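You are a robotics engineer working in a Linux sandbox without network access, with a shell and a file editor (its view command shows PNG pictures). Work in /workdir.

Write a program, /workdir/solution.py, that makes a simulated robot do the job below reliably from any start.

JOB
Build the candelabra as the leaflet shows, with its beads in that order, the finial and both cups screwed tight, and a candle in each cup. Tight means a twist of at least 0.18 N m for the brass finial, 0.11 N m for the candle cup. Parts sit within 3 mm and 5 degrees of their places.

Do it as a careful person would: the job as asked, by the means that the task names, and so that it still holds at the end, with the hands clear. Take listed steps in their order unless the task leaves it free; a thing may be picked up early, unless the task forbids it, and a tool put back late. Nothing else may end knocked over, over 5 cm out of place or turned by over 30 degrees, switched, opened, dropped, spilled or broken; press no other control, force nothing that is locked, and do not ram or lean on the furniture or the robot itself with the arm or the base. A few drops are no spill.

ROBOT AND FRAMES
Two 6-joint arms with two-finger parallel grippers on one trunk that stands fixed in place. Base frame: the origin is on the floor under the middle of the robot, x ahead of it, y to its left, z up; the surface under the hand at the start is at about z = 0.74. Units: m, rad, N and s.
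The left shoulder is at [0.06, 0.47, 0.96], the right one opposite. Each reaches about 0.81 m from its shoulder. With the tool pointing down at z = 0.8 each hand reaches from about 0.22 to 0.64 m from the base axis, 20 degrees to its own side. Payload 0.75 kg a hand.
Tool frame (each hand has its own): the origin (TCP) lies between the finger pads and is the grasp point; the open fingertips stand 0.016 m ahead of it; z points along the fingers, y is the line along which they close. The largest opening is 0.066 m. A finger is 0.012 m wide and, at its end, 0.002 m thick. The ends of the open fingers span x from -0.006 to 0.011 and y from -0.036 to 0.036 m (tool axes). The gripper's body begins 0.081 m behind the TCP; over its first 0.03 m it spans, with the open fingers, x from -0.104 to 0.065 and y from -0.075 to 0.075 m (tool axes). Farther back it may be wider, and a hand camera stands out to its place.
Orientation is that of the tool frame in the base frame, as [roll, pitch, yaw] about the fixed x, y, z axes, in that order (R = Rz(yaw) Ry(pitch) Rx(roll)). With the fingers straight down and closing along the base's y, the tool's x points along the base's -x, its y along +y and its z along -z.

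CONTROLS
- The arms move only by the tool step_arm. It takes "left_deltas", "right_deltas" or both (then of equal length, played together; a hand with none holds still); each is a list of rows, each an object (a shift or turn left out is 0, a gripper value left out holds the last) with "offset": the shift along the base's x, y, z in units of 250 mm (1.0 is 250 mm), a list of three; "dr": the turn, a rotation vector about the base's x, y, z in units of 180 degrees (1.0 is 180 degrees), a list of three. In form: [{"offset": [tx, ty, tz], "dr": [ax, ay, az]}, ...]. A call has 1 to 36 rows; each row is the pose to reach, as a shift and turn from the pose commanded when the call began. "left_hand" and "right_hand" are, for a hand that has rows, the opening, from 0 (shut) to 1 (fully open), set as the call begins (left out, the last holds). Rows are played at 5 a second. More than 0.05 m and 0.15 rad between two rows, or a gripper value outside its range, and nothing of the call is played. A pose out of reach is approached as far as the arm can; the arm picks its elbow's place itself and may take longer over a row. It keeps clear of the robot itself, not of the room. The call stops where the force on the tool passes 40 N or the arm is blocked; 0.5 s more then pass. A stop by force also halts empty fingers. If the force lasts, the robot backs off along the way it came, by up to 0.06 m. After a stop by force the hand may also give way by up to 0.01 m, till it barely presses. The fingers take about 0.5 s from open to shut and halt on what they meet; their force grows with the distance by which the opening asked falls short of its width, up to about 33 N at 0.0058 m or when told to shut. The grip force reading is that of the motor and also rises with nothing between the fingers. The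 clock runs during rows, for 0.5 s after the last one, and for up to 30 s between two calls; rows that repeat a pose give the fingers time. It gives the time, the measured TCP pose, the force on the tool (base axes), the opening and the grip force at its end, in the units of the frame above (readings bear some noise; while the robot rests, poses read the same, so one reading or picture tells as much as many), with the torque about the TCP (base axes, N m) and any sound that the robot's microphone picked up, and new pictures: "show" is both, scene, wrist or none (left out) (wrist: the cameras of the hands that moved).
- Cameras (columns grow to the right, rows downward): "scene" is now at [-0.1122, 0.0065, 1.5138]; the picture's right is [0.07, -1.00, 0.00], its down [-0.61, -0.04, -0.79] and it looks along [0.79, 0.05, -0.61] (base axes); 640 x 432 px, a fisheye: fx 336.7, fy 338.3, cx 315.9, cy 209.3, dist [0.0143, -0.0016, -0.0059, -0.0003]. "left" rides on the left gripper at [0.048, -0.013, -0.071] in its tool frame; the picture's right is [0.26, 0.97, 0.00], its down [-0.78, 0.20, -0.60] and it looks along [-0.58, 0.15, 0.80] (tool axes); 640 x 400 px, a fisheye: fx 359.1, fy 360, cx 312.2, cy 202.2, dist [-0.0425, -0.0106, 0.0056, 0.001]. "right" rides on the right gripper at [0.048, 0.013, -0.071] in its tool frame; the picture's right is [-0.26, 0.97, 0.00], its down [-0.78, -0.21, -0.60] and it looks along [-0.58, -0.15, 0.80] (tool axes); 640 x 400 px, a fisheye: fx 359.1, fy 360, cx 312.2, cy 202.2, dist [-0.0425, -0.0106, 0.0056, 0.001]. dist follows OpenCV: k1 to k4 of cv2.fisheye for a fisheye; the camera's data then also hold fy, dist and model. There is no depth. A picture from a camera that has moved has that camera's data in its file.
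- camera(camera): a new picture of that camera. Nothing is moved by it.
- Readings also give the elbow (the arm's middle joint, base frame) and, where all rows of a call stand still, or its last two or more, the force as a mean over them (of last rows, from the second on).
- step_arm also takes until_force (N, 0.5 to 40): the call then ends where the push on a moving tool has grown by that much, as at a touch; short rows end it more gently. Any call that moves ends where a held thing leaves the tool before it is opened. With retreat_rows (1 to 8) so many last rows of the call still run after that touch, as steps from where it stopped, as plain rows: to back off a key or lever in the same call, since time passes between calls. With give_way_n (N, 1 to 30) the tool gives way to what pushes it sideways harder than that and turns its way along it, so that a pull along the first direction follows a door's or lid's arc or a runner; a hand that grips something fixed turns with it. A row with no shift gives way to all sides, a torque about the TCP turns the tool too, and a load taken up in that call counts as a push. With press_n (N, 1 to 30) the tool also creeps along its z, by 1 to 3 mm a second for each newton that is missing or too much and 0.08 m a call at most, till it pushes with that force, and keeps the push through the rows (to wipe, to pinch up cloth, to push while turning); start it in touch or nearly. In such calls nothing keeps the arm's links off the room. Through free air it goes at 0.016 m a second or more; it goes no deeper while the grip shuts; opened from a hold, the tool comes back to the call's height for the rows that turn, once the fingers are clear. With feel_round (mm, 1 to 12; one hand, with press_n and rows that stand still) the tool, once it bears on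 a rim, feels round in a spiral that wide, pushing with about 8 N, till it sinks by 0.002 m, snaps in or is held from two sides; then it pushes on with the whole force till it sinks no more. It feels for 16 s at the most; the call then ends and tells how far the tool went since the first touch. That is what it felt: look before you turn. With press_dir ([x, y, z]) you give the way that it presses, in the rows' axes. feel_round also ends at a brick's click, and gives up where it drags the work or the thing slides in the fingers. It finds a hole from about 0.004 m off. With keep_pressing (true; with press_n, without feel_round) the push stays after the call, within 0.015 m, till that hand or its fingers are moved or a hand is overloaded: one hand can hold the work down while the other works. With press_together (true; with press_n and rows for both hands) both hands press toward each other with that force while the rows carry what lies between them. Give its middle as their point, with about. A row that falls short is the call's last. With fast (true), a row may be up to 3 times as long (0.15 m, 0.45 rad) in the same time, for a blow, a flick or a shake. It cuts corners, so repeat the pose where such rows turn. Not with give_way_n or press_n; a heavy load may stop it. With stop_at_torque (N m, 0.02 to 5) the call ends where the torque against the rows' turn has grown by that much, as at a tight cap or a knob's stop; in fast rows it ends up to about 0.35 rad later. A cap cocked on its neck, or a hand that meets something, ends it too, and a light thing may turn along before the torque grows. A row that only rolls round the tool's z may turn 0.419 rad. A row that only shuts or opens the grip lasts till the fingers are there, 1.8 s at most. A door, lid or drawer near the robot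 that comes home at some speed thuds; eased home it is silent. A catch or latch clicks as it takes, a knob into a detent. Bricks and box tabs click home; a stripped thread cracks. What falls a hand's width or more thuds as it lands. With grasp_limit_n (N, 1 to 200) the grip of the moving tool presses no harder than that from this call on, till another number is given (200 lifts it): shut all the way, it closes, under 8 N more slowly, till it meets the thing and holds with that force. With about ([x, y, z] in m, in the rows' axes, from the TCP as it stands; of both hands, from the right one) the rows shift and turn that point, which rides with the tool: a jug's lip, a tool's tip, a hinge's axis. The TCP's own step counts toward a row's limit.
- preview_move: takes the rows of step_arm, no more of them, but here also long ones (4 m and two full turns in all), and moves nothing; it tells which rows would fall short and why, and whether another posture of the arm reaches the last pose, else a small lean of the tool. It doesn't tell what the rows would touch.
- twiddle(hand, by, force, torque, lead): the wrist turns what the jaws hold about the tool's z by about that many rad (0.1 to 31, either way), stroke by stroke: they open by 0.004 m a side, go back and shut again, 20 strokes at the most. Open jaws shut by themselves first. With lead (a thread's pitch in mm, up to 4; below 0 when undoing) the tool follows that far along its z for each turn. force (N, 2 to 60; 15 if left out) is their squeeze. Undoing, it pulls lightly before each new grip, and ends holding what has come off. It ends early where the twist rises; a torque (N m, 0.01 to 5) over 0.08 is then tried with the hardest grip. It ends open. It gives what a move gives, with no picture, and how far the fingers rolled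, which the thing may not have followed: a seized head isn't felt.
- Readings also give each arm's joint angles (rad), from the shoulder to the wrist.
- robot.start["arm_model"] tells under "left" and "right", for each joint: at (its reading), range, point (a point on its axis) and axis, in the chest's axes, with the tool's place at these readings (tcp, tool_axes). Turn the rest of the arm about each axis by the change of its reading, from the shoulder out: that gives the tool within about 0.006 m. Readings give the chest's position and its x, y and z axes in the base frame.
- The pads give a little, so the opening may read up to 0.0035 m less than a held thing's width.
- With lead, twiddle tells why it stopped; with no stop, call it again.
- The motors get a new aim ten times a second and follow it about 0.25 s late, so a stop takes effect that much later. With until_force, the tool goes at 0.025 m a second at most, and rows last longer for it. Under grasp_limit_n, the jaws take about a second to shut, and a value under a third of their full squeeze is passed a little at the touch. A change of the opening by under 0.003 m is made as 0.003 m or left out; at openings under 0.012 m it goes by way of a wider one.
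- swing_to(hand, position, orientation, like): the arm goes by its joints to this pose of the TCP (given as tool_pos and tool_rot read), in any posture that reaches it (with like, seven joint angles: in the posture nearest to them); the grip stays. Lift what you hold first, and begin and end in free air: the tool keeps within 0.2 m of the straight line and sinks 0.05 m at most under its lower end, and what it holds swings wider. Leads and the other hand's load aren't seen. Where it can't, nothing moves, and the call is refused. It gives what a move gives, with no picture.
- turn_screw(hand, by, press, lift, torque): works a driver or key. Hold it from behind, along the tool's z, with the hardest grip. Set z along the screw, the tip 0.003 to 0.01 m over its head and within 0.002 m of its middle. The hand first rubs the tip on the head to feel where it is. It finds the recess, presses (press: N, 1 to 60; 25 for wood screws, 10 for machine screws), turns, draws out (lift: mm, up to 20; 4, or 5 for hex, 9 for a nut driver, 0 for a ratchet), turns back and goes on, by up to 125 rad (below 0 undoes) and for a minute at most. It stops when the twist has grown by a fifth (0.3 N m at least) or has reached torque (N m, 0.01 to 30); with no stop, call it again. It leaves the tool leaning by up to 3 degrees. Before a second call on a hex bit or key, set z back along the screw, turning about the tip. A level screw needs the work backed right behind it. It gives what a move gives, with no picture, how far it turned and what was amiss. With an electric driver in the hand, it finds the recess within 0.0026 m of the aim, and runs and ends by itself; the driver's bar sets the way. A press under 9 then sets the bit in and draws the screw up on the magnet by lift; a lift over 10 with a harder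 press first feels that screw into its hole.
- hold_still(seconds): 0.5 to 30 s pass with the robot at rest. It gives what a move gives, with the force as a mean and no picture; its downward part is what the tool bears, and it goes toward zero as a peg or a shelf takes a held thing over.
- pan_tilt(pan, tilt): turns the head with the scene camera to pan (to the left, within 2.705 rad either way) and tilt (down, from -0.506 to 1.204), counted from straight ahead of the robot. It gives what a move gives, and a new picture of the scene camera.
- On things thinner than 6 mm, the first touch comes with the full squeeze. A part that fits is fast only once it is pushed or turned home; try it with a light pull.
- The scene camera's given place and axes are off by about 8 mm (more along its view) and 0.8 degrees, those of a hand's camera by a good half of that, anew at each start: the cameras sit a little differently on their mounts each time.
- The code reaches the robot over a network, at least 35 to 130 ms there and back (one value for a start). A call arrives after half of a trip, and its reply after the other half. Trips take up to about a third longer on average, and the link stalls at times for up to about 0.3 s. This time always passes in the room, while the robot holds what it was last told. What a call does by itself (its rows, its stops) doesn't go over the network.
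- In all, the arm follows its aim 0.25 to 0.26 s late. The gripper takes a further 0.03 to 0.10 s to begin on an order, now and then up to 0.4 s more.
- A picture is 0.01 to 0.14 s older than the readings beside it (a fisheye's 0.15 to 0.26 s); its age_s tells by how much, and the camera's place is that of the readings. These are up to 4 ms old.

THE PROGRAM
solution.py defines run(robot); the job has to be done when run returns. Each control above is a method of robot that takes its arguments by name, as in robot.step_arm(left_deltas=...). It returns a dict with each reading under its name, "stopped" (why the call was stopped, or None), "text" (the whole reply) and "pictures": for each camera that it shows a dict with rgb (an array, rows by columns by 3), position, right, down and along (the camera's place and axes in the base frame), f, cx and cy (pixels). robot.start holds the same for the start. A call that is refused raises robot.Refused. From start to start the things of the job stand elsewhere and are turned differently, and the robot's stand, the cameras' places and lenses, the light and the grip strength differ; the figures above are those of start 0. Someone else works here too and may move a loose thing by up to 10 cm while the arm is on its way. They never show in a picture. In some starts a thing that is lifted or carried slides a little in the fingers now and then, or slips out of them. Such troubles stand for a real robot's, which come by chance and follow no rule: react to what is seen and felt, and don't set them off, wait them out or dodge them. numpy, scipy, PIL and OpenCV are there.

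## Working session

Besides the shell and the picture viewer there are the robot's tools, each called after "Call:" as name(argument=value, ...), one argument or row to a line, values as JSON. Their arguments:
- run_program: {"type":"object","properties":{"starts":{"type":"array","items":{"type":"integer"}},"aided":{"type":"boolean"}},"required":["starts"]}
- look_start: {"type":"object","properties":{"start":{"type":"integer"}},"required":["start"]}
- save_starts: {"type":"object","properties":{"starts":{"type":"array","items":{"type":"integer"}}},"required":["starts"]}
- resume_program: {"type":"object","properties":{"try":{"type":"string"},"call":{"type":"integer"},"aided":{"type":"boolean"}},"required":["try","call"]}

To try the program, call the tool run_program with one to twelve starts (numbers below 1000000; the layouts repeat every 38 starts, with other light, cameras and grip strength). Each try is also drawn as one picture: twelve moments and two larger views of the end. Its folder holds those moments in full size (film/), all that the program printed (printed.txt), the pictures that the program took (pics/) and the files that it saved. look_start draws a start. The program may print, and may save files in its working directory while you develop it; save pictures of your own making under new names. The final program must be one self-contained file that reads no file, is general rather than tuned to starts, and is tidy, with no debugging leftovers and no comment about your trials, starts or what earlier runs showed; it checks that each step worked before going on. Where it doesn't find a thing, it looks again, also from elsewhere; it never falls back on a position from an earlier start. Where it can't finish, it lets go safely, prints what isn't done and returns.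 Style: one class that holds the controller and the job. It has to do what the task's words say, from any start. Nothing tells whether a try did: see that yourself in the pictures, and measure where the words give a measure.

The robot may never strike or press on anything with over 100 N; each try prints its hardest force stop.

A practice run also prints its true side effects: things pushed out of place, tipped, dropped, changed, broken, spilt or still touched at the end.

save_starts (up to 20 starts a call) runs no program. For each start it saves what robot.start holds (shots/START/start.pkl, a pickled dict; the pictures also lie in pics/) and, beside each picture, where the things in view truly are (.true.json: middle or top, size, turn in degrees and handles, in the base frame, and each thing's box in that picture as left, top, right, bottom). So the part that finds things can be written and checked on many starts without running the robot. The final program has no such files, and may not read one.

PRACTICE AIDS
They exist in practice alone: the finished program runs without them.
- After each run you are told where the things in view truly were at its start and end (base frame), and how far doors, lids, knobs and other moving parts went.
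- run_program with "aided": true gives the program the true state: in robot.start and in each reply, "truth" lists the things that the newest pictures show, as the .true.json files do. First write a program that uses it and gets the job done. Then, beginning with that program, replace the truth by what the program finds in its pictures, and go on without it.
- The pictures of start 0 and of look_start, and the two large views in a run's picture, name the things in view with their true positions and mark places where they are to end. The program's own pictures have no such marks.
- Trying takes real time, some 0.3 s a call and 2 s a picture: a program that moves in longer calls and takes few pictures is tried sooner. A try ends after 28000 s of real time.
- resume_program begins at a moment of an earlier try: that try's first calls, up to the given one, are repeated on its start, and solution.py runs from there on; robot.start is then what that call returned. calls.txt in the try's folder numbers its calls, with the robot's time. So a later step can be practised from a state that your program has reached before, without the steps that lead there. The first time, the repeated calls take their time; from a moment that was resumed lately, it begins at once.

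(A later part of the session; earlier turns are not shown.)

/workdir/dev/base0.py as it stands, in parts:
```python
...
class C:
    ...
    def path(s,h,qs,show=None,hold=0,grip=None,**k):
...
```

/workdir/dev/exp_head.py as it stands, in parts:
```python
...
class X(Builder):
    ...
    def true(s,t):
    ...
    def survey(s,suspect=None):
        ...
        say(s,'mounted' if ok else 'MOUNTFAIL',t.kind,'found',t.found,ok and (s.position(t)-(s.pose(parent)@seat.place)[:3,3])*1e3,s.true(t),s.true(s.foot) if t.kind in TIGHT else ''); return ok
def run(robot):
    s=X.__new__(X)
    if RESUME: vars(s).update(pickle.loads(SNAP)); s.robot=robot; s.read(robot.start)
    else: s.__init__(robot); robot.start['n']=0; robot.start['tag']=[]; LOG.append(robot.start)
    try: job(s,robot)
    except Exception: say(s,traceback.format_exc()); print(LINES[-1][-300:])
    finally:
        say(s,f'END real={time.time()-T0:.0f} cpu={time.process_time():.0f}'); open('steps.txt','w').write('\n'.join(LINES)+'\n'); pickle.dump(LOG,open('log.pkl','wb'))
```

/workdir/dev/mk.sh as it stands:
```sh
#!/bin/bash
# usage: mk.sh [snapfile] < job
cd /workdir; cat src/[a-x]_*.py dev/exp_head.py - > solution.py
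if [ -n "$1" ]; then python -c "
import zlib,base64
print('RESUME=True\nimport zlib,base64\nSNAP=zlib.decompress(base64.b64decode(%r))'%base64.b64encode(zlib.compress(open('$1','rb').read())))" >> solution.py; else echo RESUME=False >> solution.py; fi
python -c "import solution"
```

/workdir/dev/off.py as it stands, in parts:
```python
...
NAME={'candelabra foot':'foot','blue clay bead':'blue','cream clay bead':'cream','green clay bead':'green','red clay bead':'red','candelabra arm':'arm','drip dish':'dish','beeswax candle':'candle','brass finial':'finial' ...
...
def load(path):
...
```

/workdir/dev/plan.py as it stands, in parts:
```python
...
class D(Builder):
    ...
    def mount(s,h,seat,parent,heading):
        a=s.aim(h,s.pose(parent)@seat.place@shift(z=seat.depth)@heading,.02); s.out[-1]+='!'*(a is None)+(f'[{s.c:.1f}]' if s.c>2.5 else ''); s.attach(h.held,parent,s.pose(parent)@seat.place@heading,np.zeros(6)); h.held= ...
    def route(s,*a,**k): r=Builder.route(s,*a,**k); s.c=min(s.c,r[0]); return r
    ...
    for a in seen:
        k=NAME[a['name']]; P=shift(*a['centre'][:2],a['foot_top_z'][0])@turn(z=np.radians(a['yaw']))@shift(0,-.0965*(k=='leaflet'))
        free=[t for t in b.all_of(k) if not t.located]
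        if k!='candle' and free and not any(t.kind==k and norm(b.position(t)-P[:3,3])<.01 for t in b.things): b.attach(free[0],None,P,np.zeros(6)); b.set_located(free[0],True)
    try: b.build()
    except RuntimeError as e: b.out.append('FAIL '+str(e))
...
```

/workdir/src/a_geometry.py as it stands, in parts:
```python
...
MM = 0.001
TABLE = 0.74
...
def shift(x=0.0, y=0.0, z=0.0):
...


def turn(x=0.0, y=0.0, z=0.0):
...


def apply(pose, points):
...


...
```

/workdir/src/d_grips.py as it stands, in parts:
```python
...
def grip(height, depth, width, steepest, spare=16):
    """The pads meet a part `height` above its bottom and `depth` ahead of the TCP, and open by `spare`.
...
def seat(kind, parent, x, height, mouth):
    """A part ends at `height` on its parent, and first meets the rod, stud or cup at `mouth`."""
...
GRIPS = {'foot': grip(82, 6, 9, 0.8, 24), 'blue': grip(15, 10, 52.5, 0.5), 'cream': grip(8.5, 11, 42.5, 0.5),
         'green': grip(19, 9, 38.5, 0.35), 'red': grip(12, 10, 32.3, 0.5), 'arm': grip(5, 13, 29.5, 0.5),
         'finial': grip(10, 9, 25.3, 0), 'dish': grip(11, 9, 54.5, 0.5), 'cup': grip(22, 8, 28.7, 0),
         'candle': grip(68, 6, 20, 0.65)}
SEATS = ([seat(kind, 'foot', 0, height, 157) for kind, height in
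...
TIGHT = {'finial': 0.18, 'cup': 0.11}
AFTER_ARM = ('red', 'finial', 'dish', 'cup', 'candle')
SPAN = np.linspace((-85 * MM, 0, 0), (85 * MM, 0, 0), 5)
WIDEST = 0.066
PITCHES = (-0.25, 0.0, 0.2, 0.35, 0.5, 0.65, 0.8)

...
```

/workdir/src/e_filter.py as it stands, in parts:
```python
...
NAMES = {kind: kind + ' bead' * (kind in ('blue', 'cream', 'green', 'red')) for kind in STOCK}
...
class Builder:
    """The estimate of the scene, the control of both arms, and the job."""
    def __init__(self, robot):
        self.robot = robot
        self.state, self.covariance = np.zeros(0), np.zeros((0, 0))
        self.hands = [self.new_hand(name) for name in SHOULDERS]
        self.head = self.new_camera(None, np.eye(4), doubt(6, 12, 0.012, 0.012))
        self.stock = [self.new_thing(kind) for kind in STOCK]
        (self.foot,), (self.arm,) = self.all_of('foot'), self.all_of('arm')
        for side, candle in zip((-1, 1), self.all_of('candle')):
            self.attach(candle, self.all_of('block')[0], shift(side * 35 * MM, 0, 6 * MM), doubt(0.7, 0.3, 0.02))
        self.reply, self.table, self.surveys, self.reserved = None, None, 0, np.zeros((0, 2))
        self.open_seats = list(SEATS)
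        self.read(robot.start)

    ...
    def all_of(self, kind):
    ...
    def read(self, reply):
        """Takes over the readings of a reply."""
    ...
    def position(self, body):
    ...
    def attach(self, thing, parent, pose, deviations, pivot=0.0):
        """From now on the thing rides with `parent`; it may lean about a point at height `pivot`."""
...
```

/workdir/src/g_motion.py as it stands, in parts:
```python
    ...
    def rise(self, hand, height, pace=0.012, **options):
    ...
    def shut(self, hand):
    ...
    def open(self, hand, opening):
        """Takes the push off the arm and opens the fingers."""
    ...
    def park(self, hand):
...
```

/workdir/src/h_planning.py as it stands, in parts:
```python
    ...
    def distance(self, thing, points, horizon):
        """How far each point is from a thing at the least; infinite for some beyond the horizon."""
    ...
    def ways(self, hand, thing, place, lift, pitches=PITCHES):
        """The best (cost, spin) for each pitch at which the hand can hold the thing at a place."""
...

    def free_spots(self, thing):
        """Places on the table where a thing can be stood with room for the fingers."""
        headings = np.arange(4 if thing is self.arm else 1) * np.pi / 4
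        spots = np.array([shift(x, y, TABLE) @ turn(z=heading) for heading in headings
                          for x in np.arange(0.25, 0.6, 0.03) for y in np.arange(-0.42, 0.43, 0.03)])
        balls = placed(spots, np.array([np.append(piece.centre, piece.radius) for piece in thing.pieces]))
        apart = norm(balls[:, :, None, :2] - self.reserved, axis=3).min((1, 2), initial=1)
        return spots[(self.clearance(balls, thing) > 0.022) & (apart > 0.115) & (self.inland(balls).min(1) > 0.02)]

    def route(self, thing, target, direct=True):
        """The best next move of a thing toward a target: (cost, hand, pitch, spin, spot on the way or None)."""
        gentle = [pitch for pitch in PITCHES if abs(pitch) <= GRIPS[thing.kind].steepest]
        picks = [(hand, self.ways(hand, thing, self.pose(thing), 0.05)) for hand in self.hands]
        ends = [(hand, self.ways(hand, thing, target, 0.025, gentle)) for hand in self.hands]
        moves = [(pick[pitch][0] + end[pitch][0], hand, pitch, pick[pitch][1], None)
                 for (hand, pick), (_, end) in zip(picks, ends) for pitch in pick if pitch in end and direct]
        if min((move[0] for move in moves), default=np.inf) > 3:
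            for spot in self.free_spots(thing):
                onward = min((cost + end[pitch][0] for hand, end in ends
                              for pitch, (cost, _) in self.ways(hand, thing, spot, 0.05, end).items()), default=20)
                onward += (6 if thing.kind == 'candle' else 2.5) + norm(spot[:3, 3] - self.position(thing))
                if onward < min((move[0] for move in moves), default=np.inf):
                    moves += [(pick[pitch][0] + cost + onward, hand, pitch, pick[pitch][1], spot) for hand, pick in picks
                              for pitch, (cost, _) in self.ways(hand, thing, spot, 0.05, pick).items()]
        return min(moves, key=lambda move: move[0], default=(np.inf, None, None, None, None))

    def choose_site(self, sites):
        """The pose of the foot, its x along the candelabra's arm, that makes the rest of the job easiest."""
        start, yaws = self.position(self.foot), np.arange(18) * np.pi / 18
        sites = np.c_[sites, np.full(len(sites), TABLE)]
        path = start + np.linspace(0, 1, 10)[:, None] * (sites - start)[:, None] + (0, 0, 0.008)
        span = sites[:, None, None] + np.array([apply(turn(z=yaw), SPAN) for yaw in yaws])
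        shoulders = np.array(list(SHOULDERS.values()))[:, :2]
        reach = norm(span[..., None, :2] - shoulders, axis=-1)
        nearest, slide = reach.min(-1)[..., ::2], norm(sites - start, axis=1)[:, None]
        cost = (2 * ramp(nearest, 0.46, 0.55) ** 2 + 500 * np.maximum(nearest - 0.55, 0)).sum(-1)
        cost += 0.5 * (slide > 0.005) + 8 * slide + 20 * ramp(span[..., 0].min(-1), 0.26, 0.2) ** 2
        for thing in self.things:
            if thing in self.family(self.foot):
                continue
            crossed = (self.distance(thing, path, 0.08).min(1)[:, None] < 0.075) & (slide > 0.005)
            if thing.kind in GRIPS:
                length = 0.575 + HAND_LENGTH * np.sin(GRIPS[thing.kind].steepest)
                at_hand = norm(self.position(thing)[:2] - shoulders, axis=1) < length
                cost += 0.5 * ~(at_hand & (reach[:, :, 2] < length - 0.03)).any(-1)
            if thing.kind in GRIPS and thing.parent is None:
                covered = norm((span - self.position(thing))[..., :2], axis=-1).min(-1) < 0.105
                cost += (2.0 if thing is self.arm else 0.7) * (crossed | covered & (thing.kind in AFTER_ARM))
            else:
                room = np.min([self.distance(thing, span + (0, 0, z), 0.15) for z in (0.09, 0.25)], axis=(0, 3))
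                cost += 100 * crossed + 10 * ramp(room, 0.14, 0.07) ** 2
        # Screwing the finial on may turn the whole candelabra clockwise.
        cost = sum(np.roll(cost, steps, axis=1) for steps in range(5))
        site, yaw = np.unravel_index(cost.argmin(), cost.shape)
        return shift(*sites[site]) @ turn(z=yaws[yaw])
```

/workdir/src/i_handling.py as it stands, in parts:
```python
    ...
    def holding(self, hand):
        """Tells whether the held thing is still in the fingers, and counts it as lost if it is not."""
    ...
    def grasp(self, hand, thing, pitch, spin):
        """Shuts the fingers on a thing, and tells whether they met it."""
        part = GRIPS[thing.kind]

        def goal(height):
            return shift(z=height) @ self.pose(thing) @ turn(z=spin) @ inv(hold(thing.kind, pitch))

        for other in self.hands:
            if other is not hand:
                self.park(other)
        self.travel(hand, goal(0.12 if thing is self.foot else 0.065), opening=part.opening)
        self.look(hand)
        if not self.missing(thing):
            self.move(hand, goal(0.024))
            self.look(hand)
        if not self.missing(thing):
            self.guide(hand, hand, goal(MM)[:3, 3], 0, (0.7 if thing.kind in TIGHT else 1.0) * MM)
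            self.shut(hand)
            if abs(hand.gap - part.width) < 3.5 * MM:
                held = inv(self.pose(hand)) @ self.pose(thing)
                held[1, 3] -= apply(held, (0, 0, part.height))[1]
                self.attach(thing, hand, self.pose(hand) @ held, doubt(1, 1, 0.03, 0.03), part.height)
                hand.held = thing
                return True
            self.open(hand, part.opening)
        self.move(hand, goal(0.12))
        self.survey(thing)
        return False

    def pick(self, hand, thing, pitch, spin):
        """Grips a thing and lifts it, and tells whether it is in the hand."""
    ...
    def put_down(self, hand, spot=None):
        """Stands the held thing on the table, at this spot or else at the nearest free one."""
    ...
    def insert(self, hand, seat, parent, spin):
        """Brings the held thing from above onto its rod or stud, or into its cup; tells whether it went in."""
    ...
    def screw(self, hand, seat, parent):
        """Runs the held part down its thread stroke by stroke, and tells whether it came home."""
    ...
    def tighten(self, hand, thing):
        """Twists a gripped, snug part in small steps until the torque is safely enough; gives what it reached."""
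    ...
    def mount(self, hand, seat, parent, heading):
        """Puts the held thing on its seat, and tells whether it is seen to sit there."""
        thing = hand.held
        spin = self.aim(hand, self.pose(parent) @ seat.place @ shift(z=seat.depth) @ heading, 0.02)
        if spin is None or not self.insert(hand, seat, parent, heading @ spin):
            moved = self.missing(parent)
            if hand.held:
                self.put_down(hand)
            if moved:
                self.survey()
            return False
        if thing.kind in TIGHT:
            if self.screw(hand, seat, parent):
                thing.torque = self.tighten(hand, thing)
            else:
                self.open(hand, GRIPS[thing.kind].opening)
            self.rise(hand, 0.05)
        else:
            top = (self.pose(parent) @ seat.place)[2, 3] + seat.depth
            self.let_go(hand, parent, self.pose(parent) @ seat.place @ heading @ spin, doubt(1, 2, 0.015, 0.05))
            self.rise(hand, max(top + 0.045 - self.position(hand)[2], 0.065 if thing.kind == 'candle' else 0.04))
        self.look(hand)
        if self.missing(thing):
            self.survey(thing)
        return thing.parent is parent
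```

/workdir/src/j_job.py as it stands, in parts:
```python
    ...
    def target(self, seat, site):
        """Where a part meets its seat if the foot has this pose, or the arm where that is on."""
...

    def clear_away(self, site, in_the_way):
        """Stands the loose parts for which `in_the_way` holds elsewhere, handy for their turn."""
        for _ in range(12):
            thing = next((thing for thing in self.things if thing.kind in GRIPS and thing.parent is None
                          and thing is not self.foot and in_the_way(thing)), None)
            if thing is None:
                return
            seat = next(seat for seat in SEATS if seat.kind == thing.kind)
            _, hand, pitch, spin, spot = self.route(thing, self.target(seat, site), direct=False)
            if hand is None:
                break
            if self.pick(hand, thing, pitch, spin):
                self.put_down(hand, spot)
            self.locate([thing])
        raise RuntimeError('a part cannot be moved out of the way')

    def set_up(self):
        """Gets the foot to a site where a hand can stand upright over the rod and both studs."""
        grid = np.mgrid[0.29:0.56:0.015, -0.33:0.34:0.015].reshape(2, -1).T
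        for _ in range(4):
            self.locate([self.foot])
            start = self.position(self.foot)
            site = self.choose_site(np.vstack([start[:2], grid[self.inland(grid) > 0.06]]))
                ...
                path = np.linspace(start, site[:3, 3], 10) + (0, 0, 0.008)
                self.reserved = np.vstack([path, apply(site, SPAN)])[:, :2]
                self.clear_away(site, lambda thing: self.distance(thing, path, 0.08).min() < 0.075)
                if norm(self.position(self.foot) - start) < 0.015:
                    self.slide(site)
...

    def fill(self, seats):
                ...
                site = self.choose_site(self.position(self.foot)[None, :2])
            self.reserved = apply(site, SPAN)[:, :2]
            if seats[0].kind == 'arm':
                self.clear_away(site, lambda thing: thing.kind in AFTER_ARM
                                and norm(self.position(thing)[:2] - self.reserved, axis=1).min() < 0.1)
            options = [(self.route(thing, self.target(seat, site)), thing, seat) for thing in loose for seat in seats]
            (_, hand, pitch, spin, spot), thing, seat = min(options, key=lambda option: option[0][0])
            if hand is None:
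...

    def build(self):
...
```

View /workdir/shots/7/pics/000_scene.png

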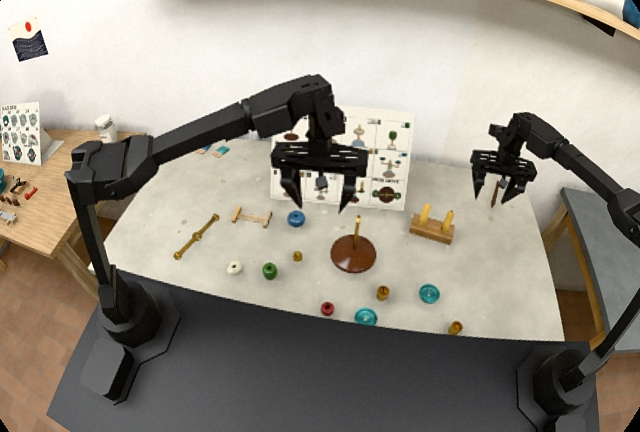

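```bash
cd /workdir; export OMP_NUM_THREADS=1 OPENBLAS_NUM_THREADS=1; python - <<'E'
import sys; sys.path.insert(0,'dev'); from ed import sub
sub("0.5, 0.65, 0.8)","0.5, 0.65, 0.8, 0.95)")
sub("grip(68, 6, 20, 0.65)","grip(68, 6, 20, 0.8)")
sub('''    def free_spots(self, thing):
        """Places on the table where a thing can be stood with room for the fingers."""''','''    def free_spots(self, thing, reserved=()):
        """Places on the table where a thing can be stood with room for the fingers, away from reserved points."""''')
sub("apart = norm(balls[:, :, None, :2] - self.reserved, axis=3).min((1, 2), initial=1)","apart = norm(balls[:, :, None, :2] - np.reshape(reserved, (-1, 3))[:, :2], axis=3).min((1, 2), initial=1)")
sub("self.reply, self.table, self.surveys, self.reserved = None, None, 0, np.zeros((0, 2))","self.reply, self.table, self.surveys = None, None, 0")
sub('''    def route(self, thing, target, direct=True):
        """The best next move of a thing toward a target: (cost, hand, pitch, spin, spot on the way or None)."""''','''    def route(self, thing, target, reserved=()):
        """The best next move of a thing toward a target: (cost, hand, pitch, spin, spot on the way or None).

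        With reserved points, the thing is to wait at a spot away from these.
        """''')
sub("if pitch in end and direct]","if pitch in end and not len(reserved)]")
sub('''            for spot in self.free_spots(thing):
                onward = min((cost + end[pitch][0] for hand, end in ends
                              for pitch, (cost, _) in self.ways(hand, thing, spot, 0.05, end).items()), default=20)
''','''            for spot in self.free_spots(thing, reserved):
                onward = min((cost + end[pitch][0] for hand, end in ends
                              for pitch, (cost, _) in self.ways(hand, thing, spot, 0.05, end).items()),
                             default=20 + 30 * norm((spot - target)[:2, 3]))
''')
sub('''                cost += 0.5 * ~(at_hand & (reach[:, :, 2] < length - 0.03)).any(-1)
''','''                needed = reach.max(2) if thing.kind in ('dish', 'cup', 'candle') else reach[:, :, 2]
                cost += (1.5 if thing.kind == 'candle' else 0.5) * ~(at_hand & (needed < length - 0.04)).any(-1)
''')
sub('''    def clear_away(self, site, in_the_way):
        """Stands the loose parts for which `in_the_way` holds elsewhere, handy for their turn."""''','''    def clear_away(self, site, reserved, in_the_way):
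        """Stands the loose parts for which `in_the_way` holds off the reserved points, handy for their turn."""''')
sub("self.target(seat, site), direct=False)","self.target(seat, site), reserved)")
sub('''                self.reserved = np.vstack([path, apply(site, SPAN)])[:, :2]
                self.clear_away(site, lambda thing: self.distance(thing, path, 0.08).min() < 0.075)
''','''                self.clear_away(site, np.vstack([path, apply(site, SPAN)]),
                                lambda thing: self.distance(thing, path, 0.08).min() < 0.075)
''')
sub('''            self.reserved = apply(site, SPAN)[:, :2]
            if seats[0].kind == 'arm':
                self.clear_away(site, lambda thing: thing.kind in AFTER_ARM
                                and norm(self.position(thing)[:2] - self.reserved, axis=1).min() < 0.1)
''','''            if seats[0].kind == 'arm':
                span = apply(site, SPAN)
                self.clear_away(site, span, lambda thing: thing.kind in AFTER_ARM
                                and norm(self.position(thing) - span, axis=1).min() < 0.1)
''')
t=open('dev/plan.py').read().replace("        k=NAME[a['name']];","        if a['name'] not in NAME: continue\n        k=NAME[a['name']];").replace("if s.c>2.5 else","if s.c>4 else")
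t=t.replace("    try: b.build()","""    lf=b.all_of('leaflet')[0]
    if not lf.located: b.attach(lf,None,shift(b.position(b.foot)[0]+.2,b.position(b.foot)[1],TABLE)@turn(z=-np.pi/2),np.zeros(6)); lf.located=True
    try: b.build()""")
open('dev/plan.py','w').write(t)
E
(python dev/plan.py $(seq 0 2 37) > /tmp/p0 2>&1 &  python dev/plan.py $(seq 1 2 37) > /tmp/p1 2>&1; wait); cat /tmp/p0 /tmp/p1 | sort -n | sed -E 's/>\(([^)]*)\)/>/g' | cut -c1-200
```

```text
0 15s blue:l0.2> dish:l0.5> cup:l0.5> cream:l0.2> SLIDE0.19> finial:l0> finial:r0.35> cup:l0.35>
1 21s finial:r0> SLIDE0.10> cup:r0.5>
2 30s SLIDE0.05> red:l0> dish:r0> cup:r0.65>
3 11s cup:r0> SLIDE0.15> finial:r0>
4 16s dish:l0.2> SLIDE0.18> cup:r0> cup:r0>
5 10s dish:r0> SLIDE0.11> cup:l0.65>
6 11s cup:r0> SLIDE0.12> cup:r0.5>
7 30s red:l0> dish:r0> SLIDE0.13> cup:r0> cup:r0.35>
8 16s SLIDE0.07> cup:r0> finial:r0.5> cup:l0.5>
9 16s dish:r0.35> SLIDE0.24> blue:l0.5> cream:l0.5> green:l0.5> cup:r0> cup:r0.2> arm:l0.35> red:l0.5> finial:l0.8> cup:r0.2>
10 10s finial:r0.65> cup:l0.8>
11 13s SLIDE0.15> blue:l0> cream:l0.5> green:l0> cup:r0.2> finial:r0.2> arm:l0.35> cup:r0.35>
12 41s green:l0> cup:r0> SLIDE0.19> red:l0> dish:r0.2> cup:r0.5>
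13 13s cup:l0> SLIDE0.09> finial:r0.2> cup:r0>
14 67s finial:l0> dish:r0> cup:l0.2> candle:r0>
15 8s blue:l0> SLIDE0.10>
16 23s SLIDE0.12> red:l-0.25> cup:r0>
17 10s dish:l0> cup:r0.35> finial:l0> SLIDE0.17> cup:r0.35>
18 10s red:r0> finial:r0> SLIDE0.17> cup:r0>
19 11s dish:r0> SLIDE0.15> finial:l0> cup:l0>
20 14s dish:l0> SLIDE0.08> finial:l0> cup:r0.5>
21 11s SLIDE0.07> cream:l-0.25> dish:r0> finial:l0>
22 5s dish:l0> SLIDE0.10>
23 17s red:r0> cup:r0> SLIDE0.12> green:r0.65> dish:r0.2> finial:r0.5> cup:r0.5>
24 8s dish:r0.2> SLIDE0.11> finial:l0>
25 19s SLIDE0.15> cup:r0> finial:l0.2> cup:r0.35>
26 7s blue:l0> dish:r0> cup:l0.2> finial:l0.2> SLIDE0.17>
27 31s green:l0> red:l0> cup:r0.65> finial:r0.8> SLIDE0.29> finial:r0.2> dish:r0> cup:r0.2> cup:r0.5> candle:r0.2>
28 28s dish:l0> SLIDE0.13> finial:l0.8> cup:r0.65> cup:r0.65> candle:r0>
29 11s blue:l0> dish:l0.5> SLIDE0.13> cup:r0.5>
30 12s blue:l0> cup:l0> SLIDE0.17> cup:r0.2>
31 1s green:l0> SLIDE0.08> FAIL the arm is out of reach
32 15s blue:l0> SLIDE0.19> dish:l0> dish:l0> cup:r0> cup:r0.65>
33 25s cup:r0.35> SLIDE0.18> dish:r0.35> finial:l0.65> cup:r0.35> cup:l0.5>
34 28s dish:l0.35> SLIDE0.08> finial:l0.2> dish:r0.5> cup:r0.5> cup:r0.65> candle:r0.95>
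35 28s green:l0> red:l0> dish:l0> SLIDE0.20> finial:l0.2> dish:r0> cup:l0.2>
36 25s dish:r0.2> cup:r0.35> SLIDE0.24> red:l0> cup:r0.5>
37 12s SLIDE0.04> cup:l0> dish:r0.2>
```

```bash
cd /workdir; export OMP_NUM_THREADS=1 OPENBLAS_NUM_THREADS=1; python - <<'E'
import json
for st in (31,34,33,9):
  for a in json.load(open(f'shots/{st}/pics/000_scene.true.json'))['things']:
    if a['name'] in('candelabra arm','arm rest'): print(st,a['name'],a['centre'],a['yaw'],a['tilt'])
E
```

```text
31 candelabra arm [0.595, 0.244, 0.764] 78.0 8
34 candelabra arm [0.656, 0.44, 0.753] -136.0 2
34 arm rest [0.6, 0.377, 0.747] -87.0 0
33 candelabra arm [0.336, 0.493, 0.75] -110.0 0
33 arm rest [0.545, 0.34, 0.747] -90.0 0
9 candelabra arm [0.542, 0.366, 0.759] -62.0 6
9 arm rest [0.571, 0.248, 0.747] -96.0 0
```

View /workdir/shots/31/pics/000_scene.png

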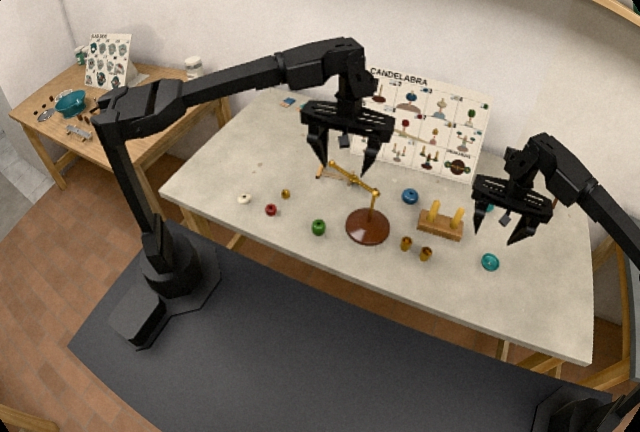

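```bash
cd /workdir; export OMP_NUM_THREADS=1 OPENBLAS_NUM_THREADS=1; python - <<'E'
import sys; sys.path.insert(0,'dev'); from ed import sub
sub('''            if self.screw(hand, seat, parent):
                thing.torque = self.tighten(hand, thing)
            else:
                self.open(hand, GRIPS[thing.kind].opening)
            self.rise(hand, 0.05)
        else:
''','''            fast = self.screw(hand, seat, parent) and self.tighten(hand, thing) >= TIGHT[thing.kind]
            self.rise(hand, 0.05)
        else:
            fast = True
''')
sub('''            self.survey(thing)
        return thing.parent is parent''','''            self.survey(thing)
        if thing.parent is parent and not fast:
            raise RuntimeError(f'the {NAMES[thing.kind]} does not come tight')
        return thing.parent is parent''')
sub('''        self.shut(hand)
        return abs(hand.gap - part.width) < 3 * MM
''','''        self.shut(hand)
        if abs(hand.gap - part.width) < 3 * MM:
            return True
        self.open(hand, part.opening)
        return False
''')
open('src/j_job.py','a').write('''
    def give_up(self, reason):
        """Puts down what is held, takes the hands away and says what is left."""
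        for hand in self.hands:
            with contextlib.suppress(RuntimeError, self.robot.Refused):
                if self.holding(hand):
                    self.put_down(hand)
            with contextlib.suppress(self.robot.Refused):
                self.open(hand, min(hand.gap + 16 * MM, WIDEST))
                self.rise(hand, 0.06)
                self.park(hand)
        print(f'Not finished: {reason}. Still to mount:', ', '.join(NAMES[seat.kind] for seat in self.open_seats))
''')
open('src/z_run.py','w').write('''

def run(robot):
    builder = Builder(robot)
    try:
        builder.build()
    except (RuntimeError, robot.Refused) as reason:
        builder.give_up(reason)
''')
E
dev/mk.sh <<'E'
def job(s,robot): s.build()
E
```

```text
(no output)
```

Call:
run_program(
  starts=[0,7,9,12,14,21,27,31,34,15],
  aided=true,
)

```text
start 0: the program ran to its end; ended at 1259 s after 1065 calls; force stops 0; side effects: none; picture: runs/026_start0/film.png
truly, at the start (base frame, m): candelabra foot middle [0.581, -0.116, 0.818], turned 168.0 degrees; blue clay bead middle [0.353, -0.04, 0.755], turned 140.0 degrees; cream clay bead middle [0.446, 0.027, 0.748], turned -23.0 degrees; green clay bead middle [0.36, 0.04, 0.759], turned -32.0 degrees; candelabra arm middle [0.406, 0.195, 0.75], turned 101.0 degrees; red clay bead middle [0.331, 0.194, 0.752], turned -98.0 degrees; drip dish middle [0.373, -0.124, 0.746], turned -89.0 degrees; beeswax candle middle [0.57, -0.271, 0.795], turned -85.0 degrees; drip dish middle [0.457, -0.271, 0.746], turned -138.0 degrees; beeswax candle middle [0.576, -0.34, 0.795], turned -85.0 degrees; brass finial middle [0.564, 0.336, 0.756], turned -47.0 degrees; candle cup middle [0.45, -0.046, 0.757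], turned -59.0 degrees; candle cup middle [0.486, -0.361, 0.757], turned -138.0 degrees; candle block middle [0.573, -0.305, 0.753], turned -85.0 degrees; arm rest middle [0.595, 0.19, 0.747], turned -90.0 degrees
truly, at the end (base frame, m): candelabra foot middle [0.392, -0.051, 0.818], turned 139.0 degrees; blue clay bead middle [0.392, -0.052, 0.783], turned 119.0 degrees; cream clay bead middle [0.392, -0.051, 0.806], turned 55.0 degrees; green clay bead middle [0.393, -0.051, 0.833], turned -48.0 degrees; candelabra arm middle [0.393, -0.051, 0.862], turned -38.0 degrees; red clay bead middle [0.392, -0.052, 0.872], turned 22.0 degrees; drip dish middle [0.327, 0.001, 0.866], turned -76.0 degrees; beeswax candle middle [0.46, -0.104, 0.928], turned -57.0 degrees; drip dish middle [0.46, -0.103, 0.866], turned -104.0 degrees; beeswax candle middle [0.326, 0.002, 0.928], turned -49.0 degrees; brass finial middle [0.392, -0.051, 0.899], turned 23.0 degrees; candle cup middle [0.326, 0.001, 0.881], turned -55.0 degrees; candle cup middle [0.46, -0.104, 0.881], turned -77.0 degrees

start 7: the program ran to its end; ended at 1265 s after 1054 calls; force stops 0; side effects: none; picture: runs/026_start7/film.png
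truly, at the start (base frame, m): candelabra foot middle [0.422, 0.024, 0.818], turned -27.0 degrees; blue clay bead middle [0.507, 0.204, 0.755], turned -154.0 degrees; cream clay bead middle [0.309, 0.328, 0.748], turned 61.0 degrees; green clay bead middle [0.312, 0.228, 0.759], turned -48.0 degrees; candelabra arm middle [0.391, 0.481, 0.75], turned 161.0 degrees; red clay bead middle [0.24, 0.064, 0.752], turned 89.0 degrees; drip dish middle [0.233, -0.031, 0.746], turned 77.0 degrees; beeswax candle middle [0.553, -0.165, 0.795], turned -102.0 degrees; drip dish middle [0.326, -0.188, 0.746], turned -108.0 degrees; beeswax candle middle [0.539, -0.233, 0.795], turned -102.0 degrees; brass finial middle [0.38, 0.171, 0.756], turned -12.0 degrees; candle cup middle [0.301, -0.064, 0.757], turned -74.0 degrees; candle cup middle [0.228, -0.252, 0.757], turned -69.0 degrees; candle block middle [0.546, -0.199, 0.753], turned -102.0 degrees; modelling stick middle [0.758, -0.449, 0.744], turned -111.0 degrees
truly, at the end (base frame, m): candelabra foot middle [0.282, 0.022, 0.818], turned -30.0 degrees; blue clay bead middle [0.283, 0.022, 0.783], turned 156.0 degrees; cream clay bead middle [0.282, 0.022, 0.806], turned 3.0 degrees; green clay bead middle [0.282, 0.022, 0.833], turned -81.0 degrees; candelabra arm middle [0.282, 0.022, 0.862], turned 97.0 degrees; red clay bead middle [0.282, 0.022, 0.872], turned -12.0 degrees; drip dish middle [0.272, 0.106, 0.866], turned 32.0 degrees; beeswax candle middle [0.272, 0.106, 0.928], turned -63.0 degrees; drip dish middle [0.291, -0.062, 0.866], turned -101.0 degrees; beeswax candle middle [0.292, -0.063, 0.928], turned -63.0 degrees; brass finial middle [0.282, 0.022, 0.899], turned -46.0 degrees; candle cup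 middle [0.292, -0.063, 0.881], turned -83.0 degrees; candle cup middle [0.272, 0.106, 0.881], turned 162.0 degrees; arm rest middle [0.495, 0.34, 0.747], turned -90.0 degrees

start 9: the program ran to its end; ended at 1408 s after 1193 calls; force stops 0; side effects: none; picture: runs/026_start9/film.png
truly, at the start (base frame, m): candelabra foot middle [0.575, -0.036, 0.818], turned -38.0 degrees; blue clay bead middle [0.359, 0.289, 0.755], turned -146.0 degrees; cream clay bead middle [0.438, 0.176, 0.748], turned -105.0 degrees; green clay bead middle [0.418, 0.39, 0.759], turned -58.0 degrees; candelabra arm middle [0.542, 0.366, 0.759], turned -62.0 degrees; red clay bead middle [0.613, 0.119, 0.752], turned 107.0 degrees; drip dish middle [0.408, 0.011, 0.746], turned 116.0 degrees; beeswax candle middle [0.615, -0.276, 0.795], turned -96.0 degrees; drip dish middle [0.49, -0.219, 0.746], turned 115.0 degrees; beeswax candle middle [0.608, -0.346, 0.795], turned -96.0 degrees; brass finial middle [0.718, 0.162, 0.756], turned -176.0 degrees; candle cup middle [0.417, -0.343, 0.757], turned -118.0 degrees; candle cup middle [0.356, -0.095, 0.757], turned -71.0 degrees; arm rest middle [0.571, 0.248, 0.747], turned -96.0 degrees; candle block middle [0.612, -0.311, 0.753], turned -96.0 degrees
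truly, at the end (base frame, m): candelabra foot middle [0.437, -0.236, 0.818], turned -37.0 degrees; blue clay bead middle [0.437, -0.236, 0.783], turned -75.0 degrees; cream clay bead middle [0.437, -0.236, 0.806], turned -26.0 degrees; green clay bead middle [0.438, -0.235, 0.833], turned 110.0 degrees; candelabra arm middle [0.437, -0.236, 0.862], turned -76.0 degrees; red clay bead middle [0.437, -0.235, 0.872], turned 37.0 degrees; drip dish middle [0.416, -0.154, 0.866], turned 94.0 degrees; beeswax candle middle [0.457, -0.318, 0.928], turned -97.0 degrees; drip dish middle [0.458, -0.317, 0.866], turned -136.0 degrees; beeswax candle middle [0.417, -0.154, 0.928], turned -66.0 degrees; brass finial middle [0.437, -0.236, 0.899], turned 170.0 degrees; candle cup middle [0.457, -0.318, 0.881], turned 123.0 degrees; candle cup middle [0.417, -0.153, 0.881], turned -93.0 degrees

start 12: the program ran to its end; ended at 1262 s after 1047 calls; force stops 0; side effects: none; picture: runs/026_start12/film.png
truly, at the start (base frame, m): candelabra foot middle [0.506, 0.103, 0.818], turned -87.0 degrees; blue clay bead middle [0.281, 0.274, 0.755], turned -130.0 degrees; cream clay bead middle [0.624, 0.301, 0.748], turned 35.0 degrees; green clay bead middle [0.397, 0.014, 0.759], turned 161.0 degrees; candelabra arm middle [0.347, 0.434, 0.75], turned 144.0 degrees; red clay bead middle [0.324, 0.182, 0.752], turned 87.0 degrees; drip dish middle [0.497, -0.108, 0.746], turned 148.0 degrees; beeswax candle middle [0.414, -0.216, 0.795], turned -78.0 degrees; drip dish middle [0.28, -0.266, 0.746], turned -32.0 degrees; beeswax candle middle [0.428, -0.284, 0.795], turned -78.0 degrees; brass finial middle [0.218, 0.112, 0.756], turned 139.0 degrees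; candle cup middle [0.275, -0.17, 0.757], turned -108.0 degrees; candle cup middle [0.332, -0.026, 0.757], turned -103.0 degrees; candle block middle [0.421, -0.25, 0.753], turned -78.0 degrees; arm rest middle [0.495, 0.29, 0.747], turned -90.0 degrees; leaflet middle [0.71, -0.047, 0.873], turned -90.0 degrees
truly, at the end (base frame, m): candelabra foot middle [0.342, 0.114, 0.818], turned -80.0 degrees; blue clay bead middle [0.342, 0.115, 0.783], turned -149.0 degrees; cream clay bead middle [0.342, 0.114, 0.806], turned -20.0 degrees; green clay bead middle [0.342, 0.114, 0.833], turned 161.0 degrees; candelabra arm middle [0.343, 0.114, 0.862], turned 166.0 degrees; red clay bead middle [0.342, 0.114, 0.872], turned 61.0 degrees; drip dish middle [0.261, 0.136, 0.866], turned 132.0 degrees; beeswax candle middle [0.26, 0.136, 0.928], turned 175.0 degrees; drip dish middle [0.425, 0.093, 0.866], turned 17.0 degrees; beeswax candle middle [0.425, 0.094, 0.928], turned 176.0 degrees; brass finial middle [0.342, 0.114, 0.899], turned -105.0 degrees; candle cup middle [0.425, 0.094, 0.881], turned -92.0 degrees; candle cup middle [0.26, 0.135, 0.881], turned -112.0 degrees; arm rest middle [0.495, 0.29, 0.747], turned -90.0 degrees; candle block middle [0.421, -0.25, 0.753], turned -78.0 degrees

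start 14: the program ran to its end; ended at 1272 s after 989 calls; force stops 0; side effects: none; picture: runs/026_start14/film.png
truly, at the start (base frame, m): candelabra foot middle [0.343, 0.159, 0.818], turned -64.0 degrees; blue clay bead middle [0.28, 0.487, 0.755], turned -177.0 degrees; cream clay bead middle [0.38, 0.329, 0.748], turned -24.0 degrees; green clay bead middle [0.497, 0.306, 0.759], turned -97.0 degrees; candelabra arm middle [0.523, 0.48, 0.764], turned -77.0 degrees; red clay bead middle [0.357, 0.492, 0.752], turned -99.0 degrees; drip dish middle [0.389, -0.237, 0.746], turned -74.0 degrees; beeswax candle middle [0.542, -0.082, 0.795], turned -121.0 degrees; drip dish middle [0.406, -0.133, 0.746], turned 134.0 degrees; beeswax candle middle [0.506, -0.142, 0.795], turned -121.0 degrees; brass finial middle [0.468, 0.235, 0.756], turned -102.0 degrees; candle cup middle [0.342, 0.0, 0.757], turned -25.0 degrees; candle cup middle [0.519, 0.083, 0.757], turned -140.0 degrees; arm rest middle [0.52, 0.43, 0.747], turned -63.0 degrees; candle block middle [0.524, -0.112, 0.753], turned -121.0 degrees; leaflet middle [0.731, 0.215, 0.873], turned -94.0 degrees
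truly, at the end (base frame, m): candelabra foot middle [0.342, 0.166, 0.818], turned -91.0 degrees; blue clay bead middle [0.342, 0.167, 0.783], turned 111.0 degrees; cream clay bead middle [0.342, 0.167, 0.806], turned -69.0 degrees; green clay bead middle [0.342, 0.166, 0.833], turned -152.0 degrees; candelabra arm middle [0.342, 0.166, 0.862], turned -159.0 degrees; red clay bead middle [0.342, 0.166, 0.872], turned -180.0 degrees; drip dish middle [0.421, 0.196, 0.866], turned -86.0 degrees; beeswax candle middle [0.263, 0.135, 0.928], turned -29.0 degrees; drip dish middle [0.263, 0.136, 0.866], turned -63.0 degrees; beeswax candle middle [0.421, 0.196, 0.928], turned -68.0 degrees; brass finial middle [0.342, 0.166, 0.899], turned -151.0 degrees; candle cup middle [0.421, 0.196, 0.881], turned -14.0 degrees; candle cup middle [0.262, 0.135, 0.881], turned -173.0 degrees; arm rest middle [0.52, 0.429, 0.747], turned -63.0 degrees

start 21: the program ran to its end; ended at 718 s after 586 calls; force stops 0; side effects: none; picture: runs/026_start21/film.png
truly, at the start (base frame, m): candelabra foot middle [0.258, -0.044, 0.818], turned -133.0 degrees; blue clay bead middle [0.292, 0.309, 0.755], turned 6.0 degrees; cream clay bead middle [0.203, 0.332, 0.748], turned -115.0 degrees; green clay bead middle [0.226, 0.2, 0.759], turned 43.0 degrees; candelabra arm middle [0.504, 0.159, 0.76], turned -102.0 degrees; red clay bead middle [0.314, 0.139, 0.752], turned -96.0 degrees; drip dish middle [0.449, -0.03, 0.746], turned 87.0 degrees; beeswax candle middle [0.526, -0.203, 0.795], turned -63.0 degrees; drip dish middle [0.409, -0.165, 0.746], turned -103.0 degrees; beeswax candle middle [0.558, -0.265, 0.795], turned -63.0 degrees; brass finial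 middle [0.436, 0.081, 0.756], turned 143.0 degrees; candle cup middle [0.48, -0.114, 0.757], turned -110.0 degrees; candle cup middle [0.334, -0.381, 0.757], turned 74.0 degrees; candle block middle [0.542, -0.234, 0.753], turned -63.0 degrees; arm rest middle [0.495, 0.253, 0.747], turned -82.0 degrees; leaflet middle [0.678, 0.074, 0.873], turned -96.0 degrees
truly, at the end (base frame, m): candelabra foot middle [0.291, -0.075, 0.818], turned -135.0 degrees; blue clay bead middle [0.291, -0.076, 0.783], turned 122.0 degrees; cream clay bead middle [0.291, -0.076, 0.806], turned -30.0 degrees; green clay bead middle [0.291, -0.076, 0.833], turned 168.0 degrees; candelabra arm middle [0.291, -0.076, 0.862], turned -64.0 degrees; red clay bead middle [0.291, -0.076, 0.872], turned -108.0 degrees; drip dish middle [0.449, -0.03, 0.746], turned 87.0 degrees; beeswax candle middle [0.526, -0.203, 0.795], turned -63.0 degrees; drip dish middle [0.429, -0.211, 0.746], turned -115.0 degrees; beeswax candle middle [0.558, -0.265, 0.795], turned -63.0 degrees; brass finial middle [0.291, -0.075, 0.899], turned 174.0 degrees; candle cup middle [0.48, -0.114, 0.757], turned -110.0 degrees; candle cup middle [0.334, -0.381, 0.757], turned 74.0 degrees; candle block middle [0.542, -0.234, 0.753], turned -63.0 degrees; leaflet middle [0.678, 0.074, 0.873], turned -96.0 degrees; arm rest middle [0.495, 0.253, 0.747], turned -82.0 degrees
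tion.py", line 1453, in mount
    t=h.held; ok=Builder.mount(s,h,seat,parent,heading)
                 ~~~~~~~~~~~~~^^^^^^^^^^^^^^^^^^^^^^^^^
  File "solution.py", line 1306, in mount
    raise RuntimeError(f'the {NAMES[thing.kind]} does not come tight')
RuntimeError: the finial does not come tight

start 27: the program ran to its end; ended at 1555 s after 1243 calls; force stops 0; side effects: none; picture: runs/026_start27/film.png
truly, at the start (base frame, m): candelabra foot middle [0.525, -0.061, 0.818], turned 76.0 degrees; blue clay bead middle [0.575, 0.119, 0.755], turned -166.0 degrees; cream clay bead middle [0.581, 0.394, 0.748], turned -80.0 degrees; green clay bead middle [0.429, 0.197, 0.759], turned 157.0 degrees; candelabra arm middle [0.674, 0.263, 0.753], turned 1.0 degrees; red clay bead middle [0.36, 0.248, 0.752], turned -112.0 degrees; drip dish middle [0.407, -0.38, 0.746], turned 29.0 degrees; beeswax candle middle [0.537, -0.262, 0.795], turned -83.0 degrees; drip dish middle [0.396, -0.072, 0.746], turned 166.0 degrees; beeswax candle middle [0.545, -0.332, 0.795], turned -83.0 degrees; brass finial middle [0.506, 0.116, 0.756], turned 93.0 degrees; candle cup middle [0.406, 0.117, 0.757], turned 154.0 degrees; candle cup middle [0.721, -0.35, 0.757], turned 13.0 degrees; candle block middle [0.541, -0.297, 0.753], turned -83.0 degrees; arm rest middle [0.607, 0.237, 0.747], turned -104.0 degrees
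truly, at the end (base frame, m): candelabra foot middle [0.425, 0.222, 0.818], turned 147.0 degrees; blue clay bead middle [0.425, 0.222, 0.783], turned -160.0 degrees; cream clay bead middle [0.425, 0.222, 0.806], turned -103.0 degrees; green clay bead middle [0.425, 0.222, 0.833], turned 150.0 degrees; candelabra arm middle [0.425, 0.222, 0.862], turned -84.0 degrees; red clay bead middle [0.425, 0.222, 0.872], turned 26.0 degrees; drip dish middle [0.415, 0.306, 0.866], turned 105.0 degrees; beeswax candle middle [0.415, 0.306, 0.928], turned -13.0 degrees; drip dish middle [0.434, 0.138, 0.866], turned -178.0 degrees; beeswax candle middle [0.434, 0.138, 0.928], turned -33.0 degrees; brass finial middle [0.425, 0.222, 0.899], turned -107.0 degrees; candle cup middle [0.416, 0.307, 0.881], turned 73.0 degrees; candle cup middle [0.434, 0.138, 0.881], turned 57.0 degrees

start 31: the program ran to its end; ended at 1282 s after 845 calls; force stops 0; side effects: none; picture: runs/026_start31/film.png
truly, at the start (base frame, m): candelabra foot middle [0.45, 0.144, 0.818], turned -5.0 degrees; blue clay bead middle [0.605, 0.065, 0.755], turned -1.0 degrees; cream clay bead middle [0.385, 0.508, 0.748], turned -133.0 degrees; green clay bead middle [0.378, 0.261, 0.759], turned 63.0 degrees; candelabra arm middle [0.595, 0.244, 0.764], turned 78.0 degrees; red clay bead middle [0.378, 0.411, 0.752], turned -53.0 degrees; drip dish middle [0.693, -0.174, 0.746], turned 151.0 degrees; beeswax candle middle [0.538, -0.013, 0.795], turned -85.0 degrees; drip dish middle [0.482, -0.216, 0.746], turned 47.0 degrees; beeswax candle middle [0.543, -0.083, 0.795], turned -85.0 degrees; brass finial middle [0.451, 0.404, 0.756], turned -32.0 degrees; candle cup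 middle [0.421, -0.029, 0.757], turned 151.0 degrees; candle cup middle [0.429, 0.029, 0.757], turned 146.0 degrees; candle block middle [0.54, -0.048, 0.753], turned -85.0 degrees
truly, at the end (base frame, m): candelabra foot middle [0.421, 0.226, 0.818], turned -41.0 degrees; blue clay bead middle [0.42, 0.226, 0.783], turned -16.0 degrees; cream clay bead middle [0.42, 0.226, 0.806], turned 156.0 degrees; green clay bead middle [0.421, 0.226, 0.833], turned 36.0 degrees; candelabra arm middle [0.42, 0.226, 0.862], turned 86.0 degrees; red clay bead middle [0.421, 0.226, 0.872], turned -97.0 degrees; drip dish middle [0.693, -0.174, 0.746], turned 151.0 degrees; beeswax candle middle [0.538, -0.013, 0.795], turned -85.0 degrees; drip dish middle [0.463, 0.091, 0.746], turned -64.0 degrees; beeswax candle middle [0.543, -0.083, 0.795], turned -85.0 degrees; brass finial middle [0.421, 0.226, 0.899], turned -75.0 degrees; candle cup middle [0.421, -0.029, 0.757], turned 151.0 degrees; candle cup middle [0.429, 0.029, 0.757], turned 146.0 degrees
                                                                                                                                  ~~~~~~~~~~~~^^^^^^^^^
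  File "solution.py", line 1374, in fill
    raise RuntimeError(f'the {NAMES[seats[0].kind]} does not go on')
RuntimeError: the dish does not go on

start 34: the program ran to its end; ended at 1364 s after 1148 calls; force stops 0; side effects: none; picture: runs/026_start34/film.png
truly, at the start (base frame, m): candelabra foot middle [0.47, 0.158, 0.818], turned 97.0 degrees; blue clay bead middle [0.418, 0.015, 0.755], turned -167.0 degrees; cream clay bead middle [0.433, 0.356, 0.748], turned 137.0 degrees; green clay bead middle [0.506, 0.358, 0.759], turned 9.0 degrees; candelabra arm middle [0.656, 0.44, 0.753], turned -136.0 degrees; red clay bead middle [0.325, 0.364, 0.752], turned 151.0 degrees; drip dish middle [0.347, 0.137, 0.746], turned 179.0 degrees; beeswax candle middle [0.663, -0.046, 0.795], turned -91.0 degrees; drip dish middle [0.578, -0.046, 0.746], turned -31.0 degrees; beeswax candle middle [0.662, -0.116, 0.795], turned -91.0 degrees; brass finial middle [0.618, 0.232, 0.756], turned 26.0 degrees; candle cup middle [0.525, -0.118, 0.757], turned -178.0 degrees; candle cup middle [0.67, -0.234, 0.757], turned 112.0 degrees; arm rest middle [0.6, 0.377, 0.747], turned -87.0 degrees; candle block middle [0.663, -0.081, 0.753], turned -91.0 degrees
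truly, at the end (base frame, m): candelabra foot middle [0.384, 0.182, 0.818], turned 97.0 degrees; blue clay bead middle [0.383, 0.182, 0.783], turned 179.0 degrees; cream clay bead middle [0.384, 0.182, 0.806], turned 89.0 degrees; green clay bead middle [0.384, 0.182, 0.833], turned -36.0 degrees; candelabra arm middle [0.384, 0.182, 0.862], turned 74.0 degrees; red clay bead middle [0.384, 0.182, 0.872], turned 128.0 degrees; drip dish middle [0.406, 0.264, 0.866], turned -169.0 degrees; beeswax candle middle [0.407, 0.265, 0.928], turned -39.0 degrees; drip dish middle [0.361, 0.1, 0.866], turned -14.0 degrees; beeswax candle middle [0.36, 0.101, 0.928], turned -58.0 degrees; brass finial middle [0.384, 0.182, 0.899], turned -2.0 degrees; candle cup middle [0.407, 0.264, 0.881], turned 149.0 degrees; candle cup middle [0.36, 0.101, 0.881], turned 106.0 degrees

start 15: the program ran to its end; ended at 1228 s after 1110 calls; force stops 0; side effects: none; picture: runs/026_start15/film.png
truly, at the start (base frame, m): candelabra foot middle [0.421, 0.043, 0.818], turned -11.0 degrees; blue clay bead middle [0.29, -0.047, 0.755], turned 57.0 degrees; cream clay bead middle [0.294, 0.155, 0.748], turned 2.0 degrees; green clay bead middle [0.299, 0.302, 0.759], turned 173.0 degrees; candelabra arm middle [0.394, 0.402, 0.75], turned -16.0 degrees; red clay bead middle [0.259, 0.232, 0.752], turned 49.0 degrees; drip dish middle [0.46, -0.094, 0.746], turned 20.0 degrees; beeswax candle middle [0.444, -0.204, 0.795], turned -113.0 degrees; drip dish middle [0.244, -0.138, 0.746], turned -66.0 degrees; beeswax candle middle [0.416, -0.268, 0.795], turned -113.0 degrees; brass finial middle [0.476, 0.164, 0.756], turned 115.0 degrees; candle cup middle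 [0.218, 0.093, 0.757], turned -99.0 degrees; candle cup middle [0.328, -0.194, 0.757], turned 89.0 degrees; arm rest middle [0.445, 0.29, 0.747], turned -90.0 degrees; candle block middle [0.43, -0.236, 0.753], turned -113.0 degrees; leaflet middle [0.654, -0.046, 0.873], turned -101.0 degrees
truly, at the end (base frame, m): candelabra foot middle [0.317, 0.03, 0.818], turned -5.0 degrees; blue clay bead middle [0.317, 0.031, 0.783], turned 53.0 degrees; cream clay bead middle [0.318, 0.03, 0.806], turned -9.0 degrees; green clay bead middle [0.318, 0.03, 0.833], turned 136.0 degrees; candelabra arm middle [0.318, 0.03, 0.862], turned -97.0 degrees; red clay bead middle [0.318, 0.03, 0.872], turned 19.0 degrees; drip dish middle [0.309, -0.054, 0.866], turned 31.0 degrees; beeswax candle middle [0.308, -0.055, 0.928], turned -86.0 degrees; drip dish middle [0.328, 0.114, 0.866], turned -144.0 degrees; beeswax candle middle [0.328, 0.114, 0.928], turned 45.0 degrees; brass finial middle [0.317, 0.03, 0.899], turned 74.0 degrees; candle cup middle [0.328, 0.114, 0.881], turned 28.0 degrees; candle cup middle [0.308, -0.054, 0.881], turned 95.0 degrees; arm rest middle [0.445, 0.29, 0.747], turned -90.0 degrees
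```

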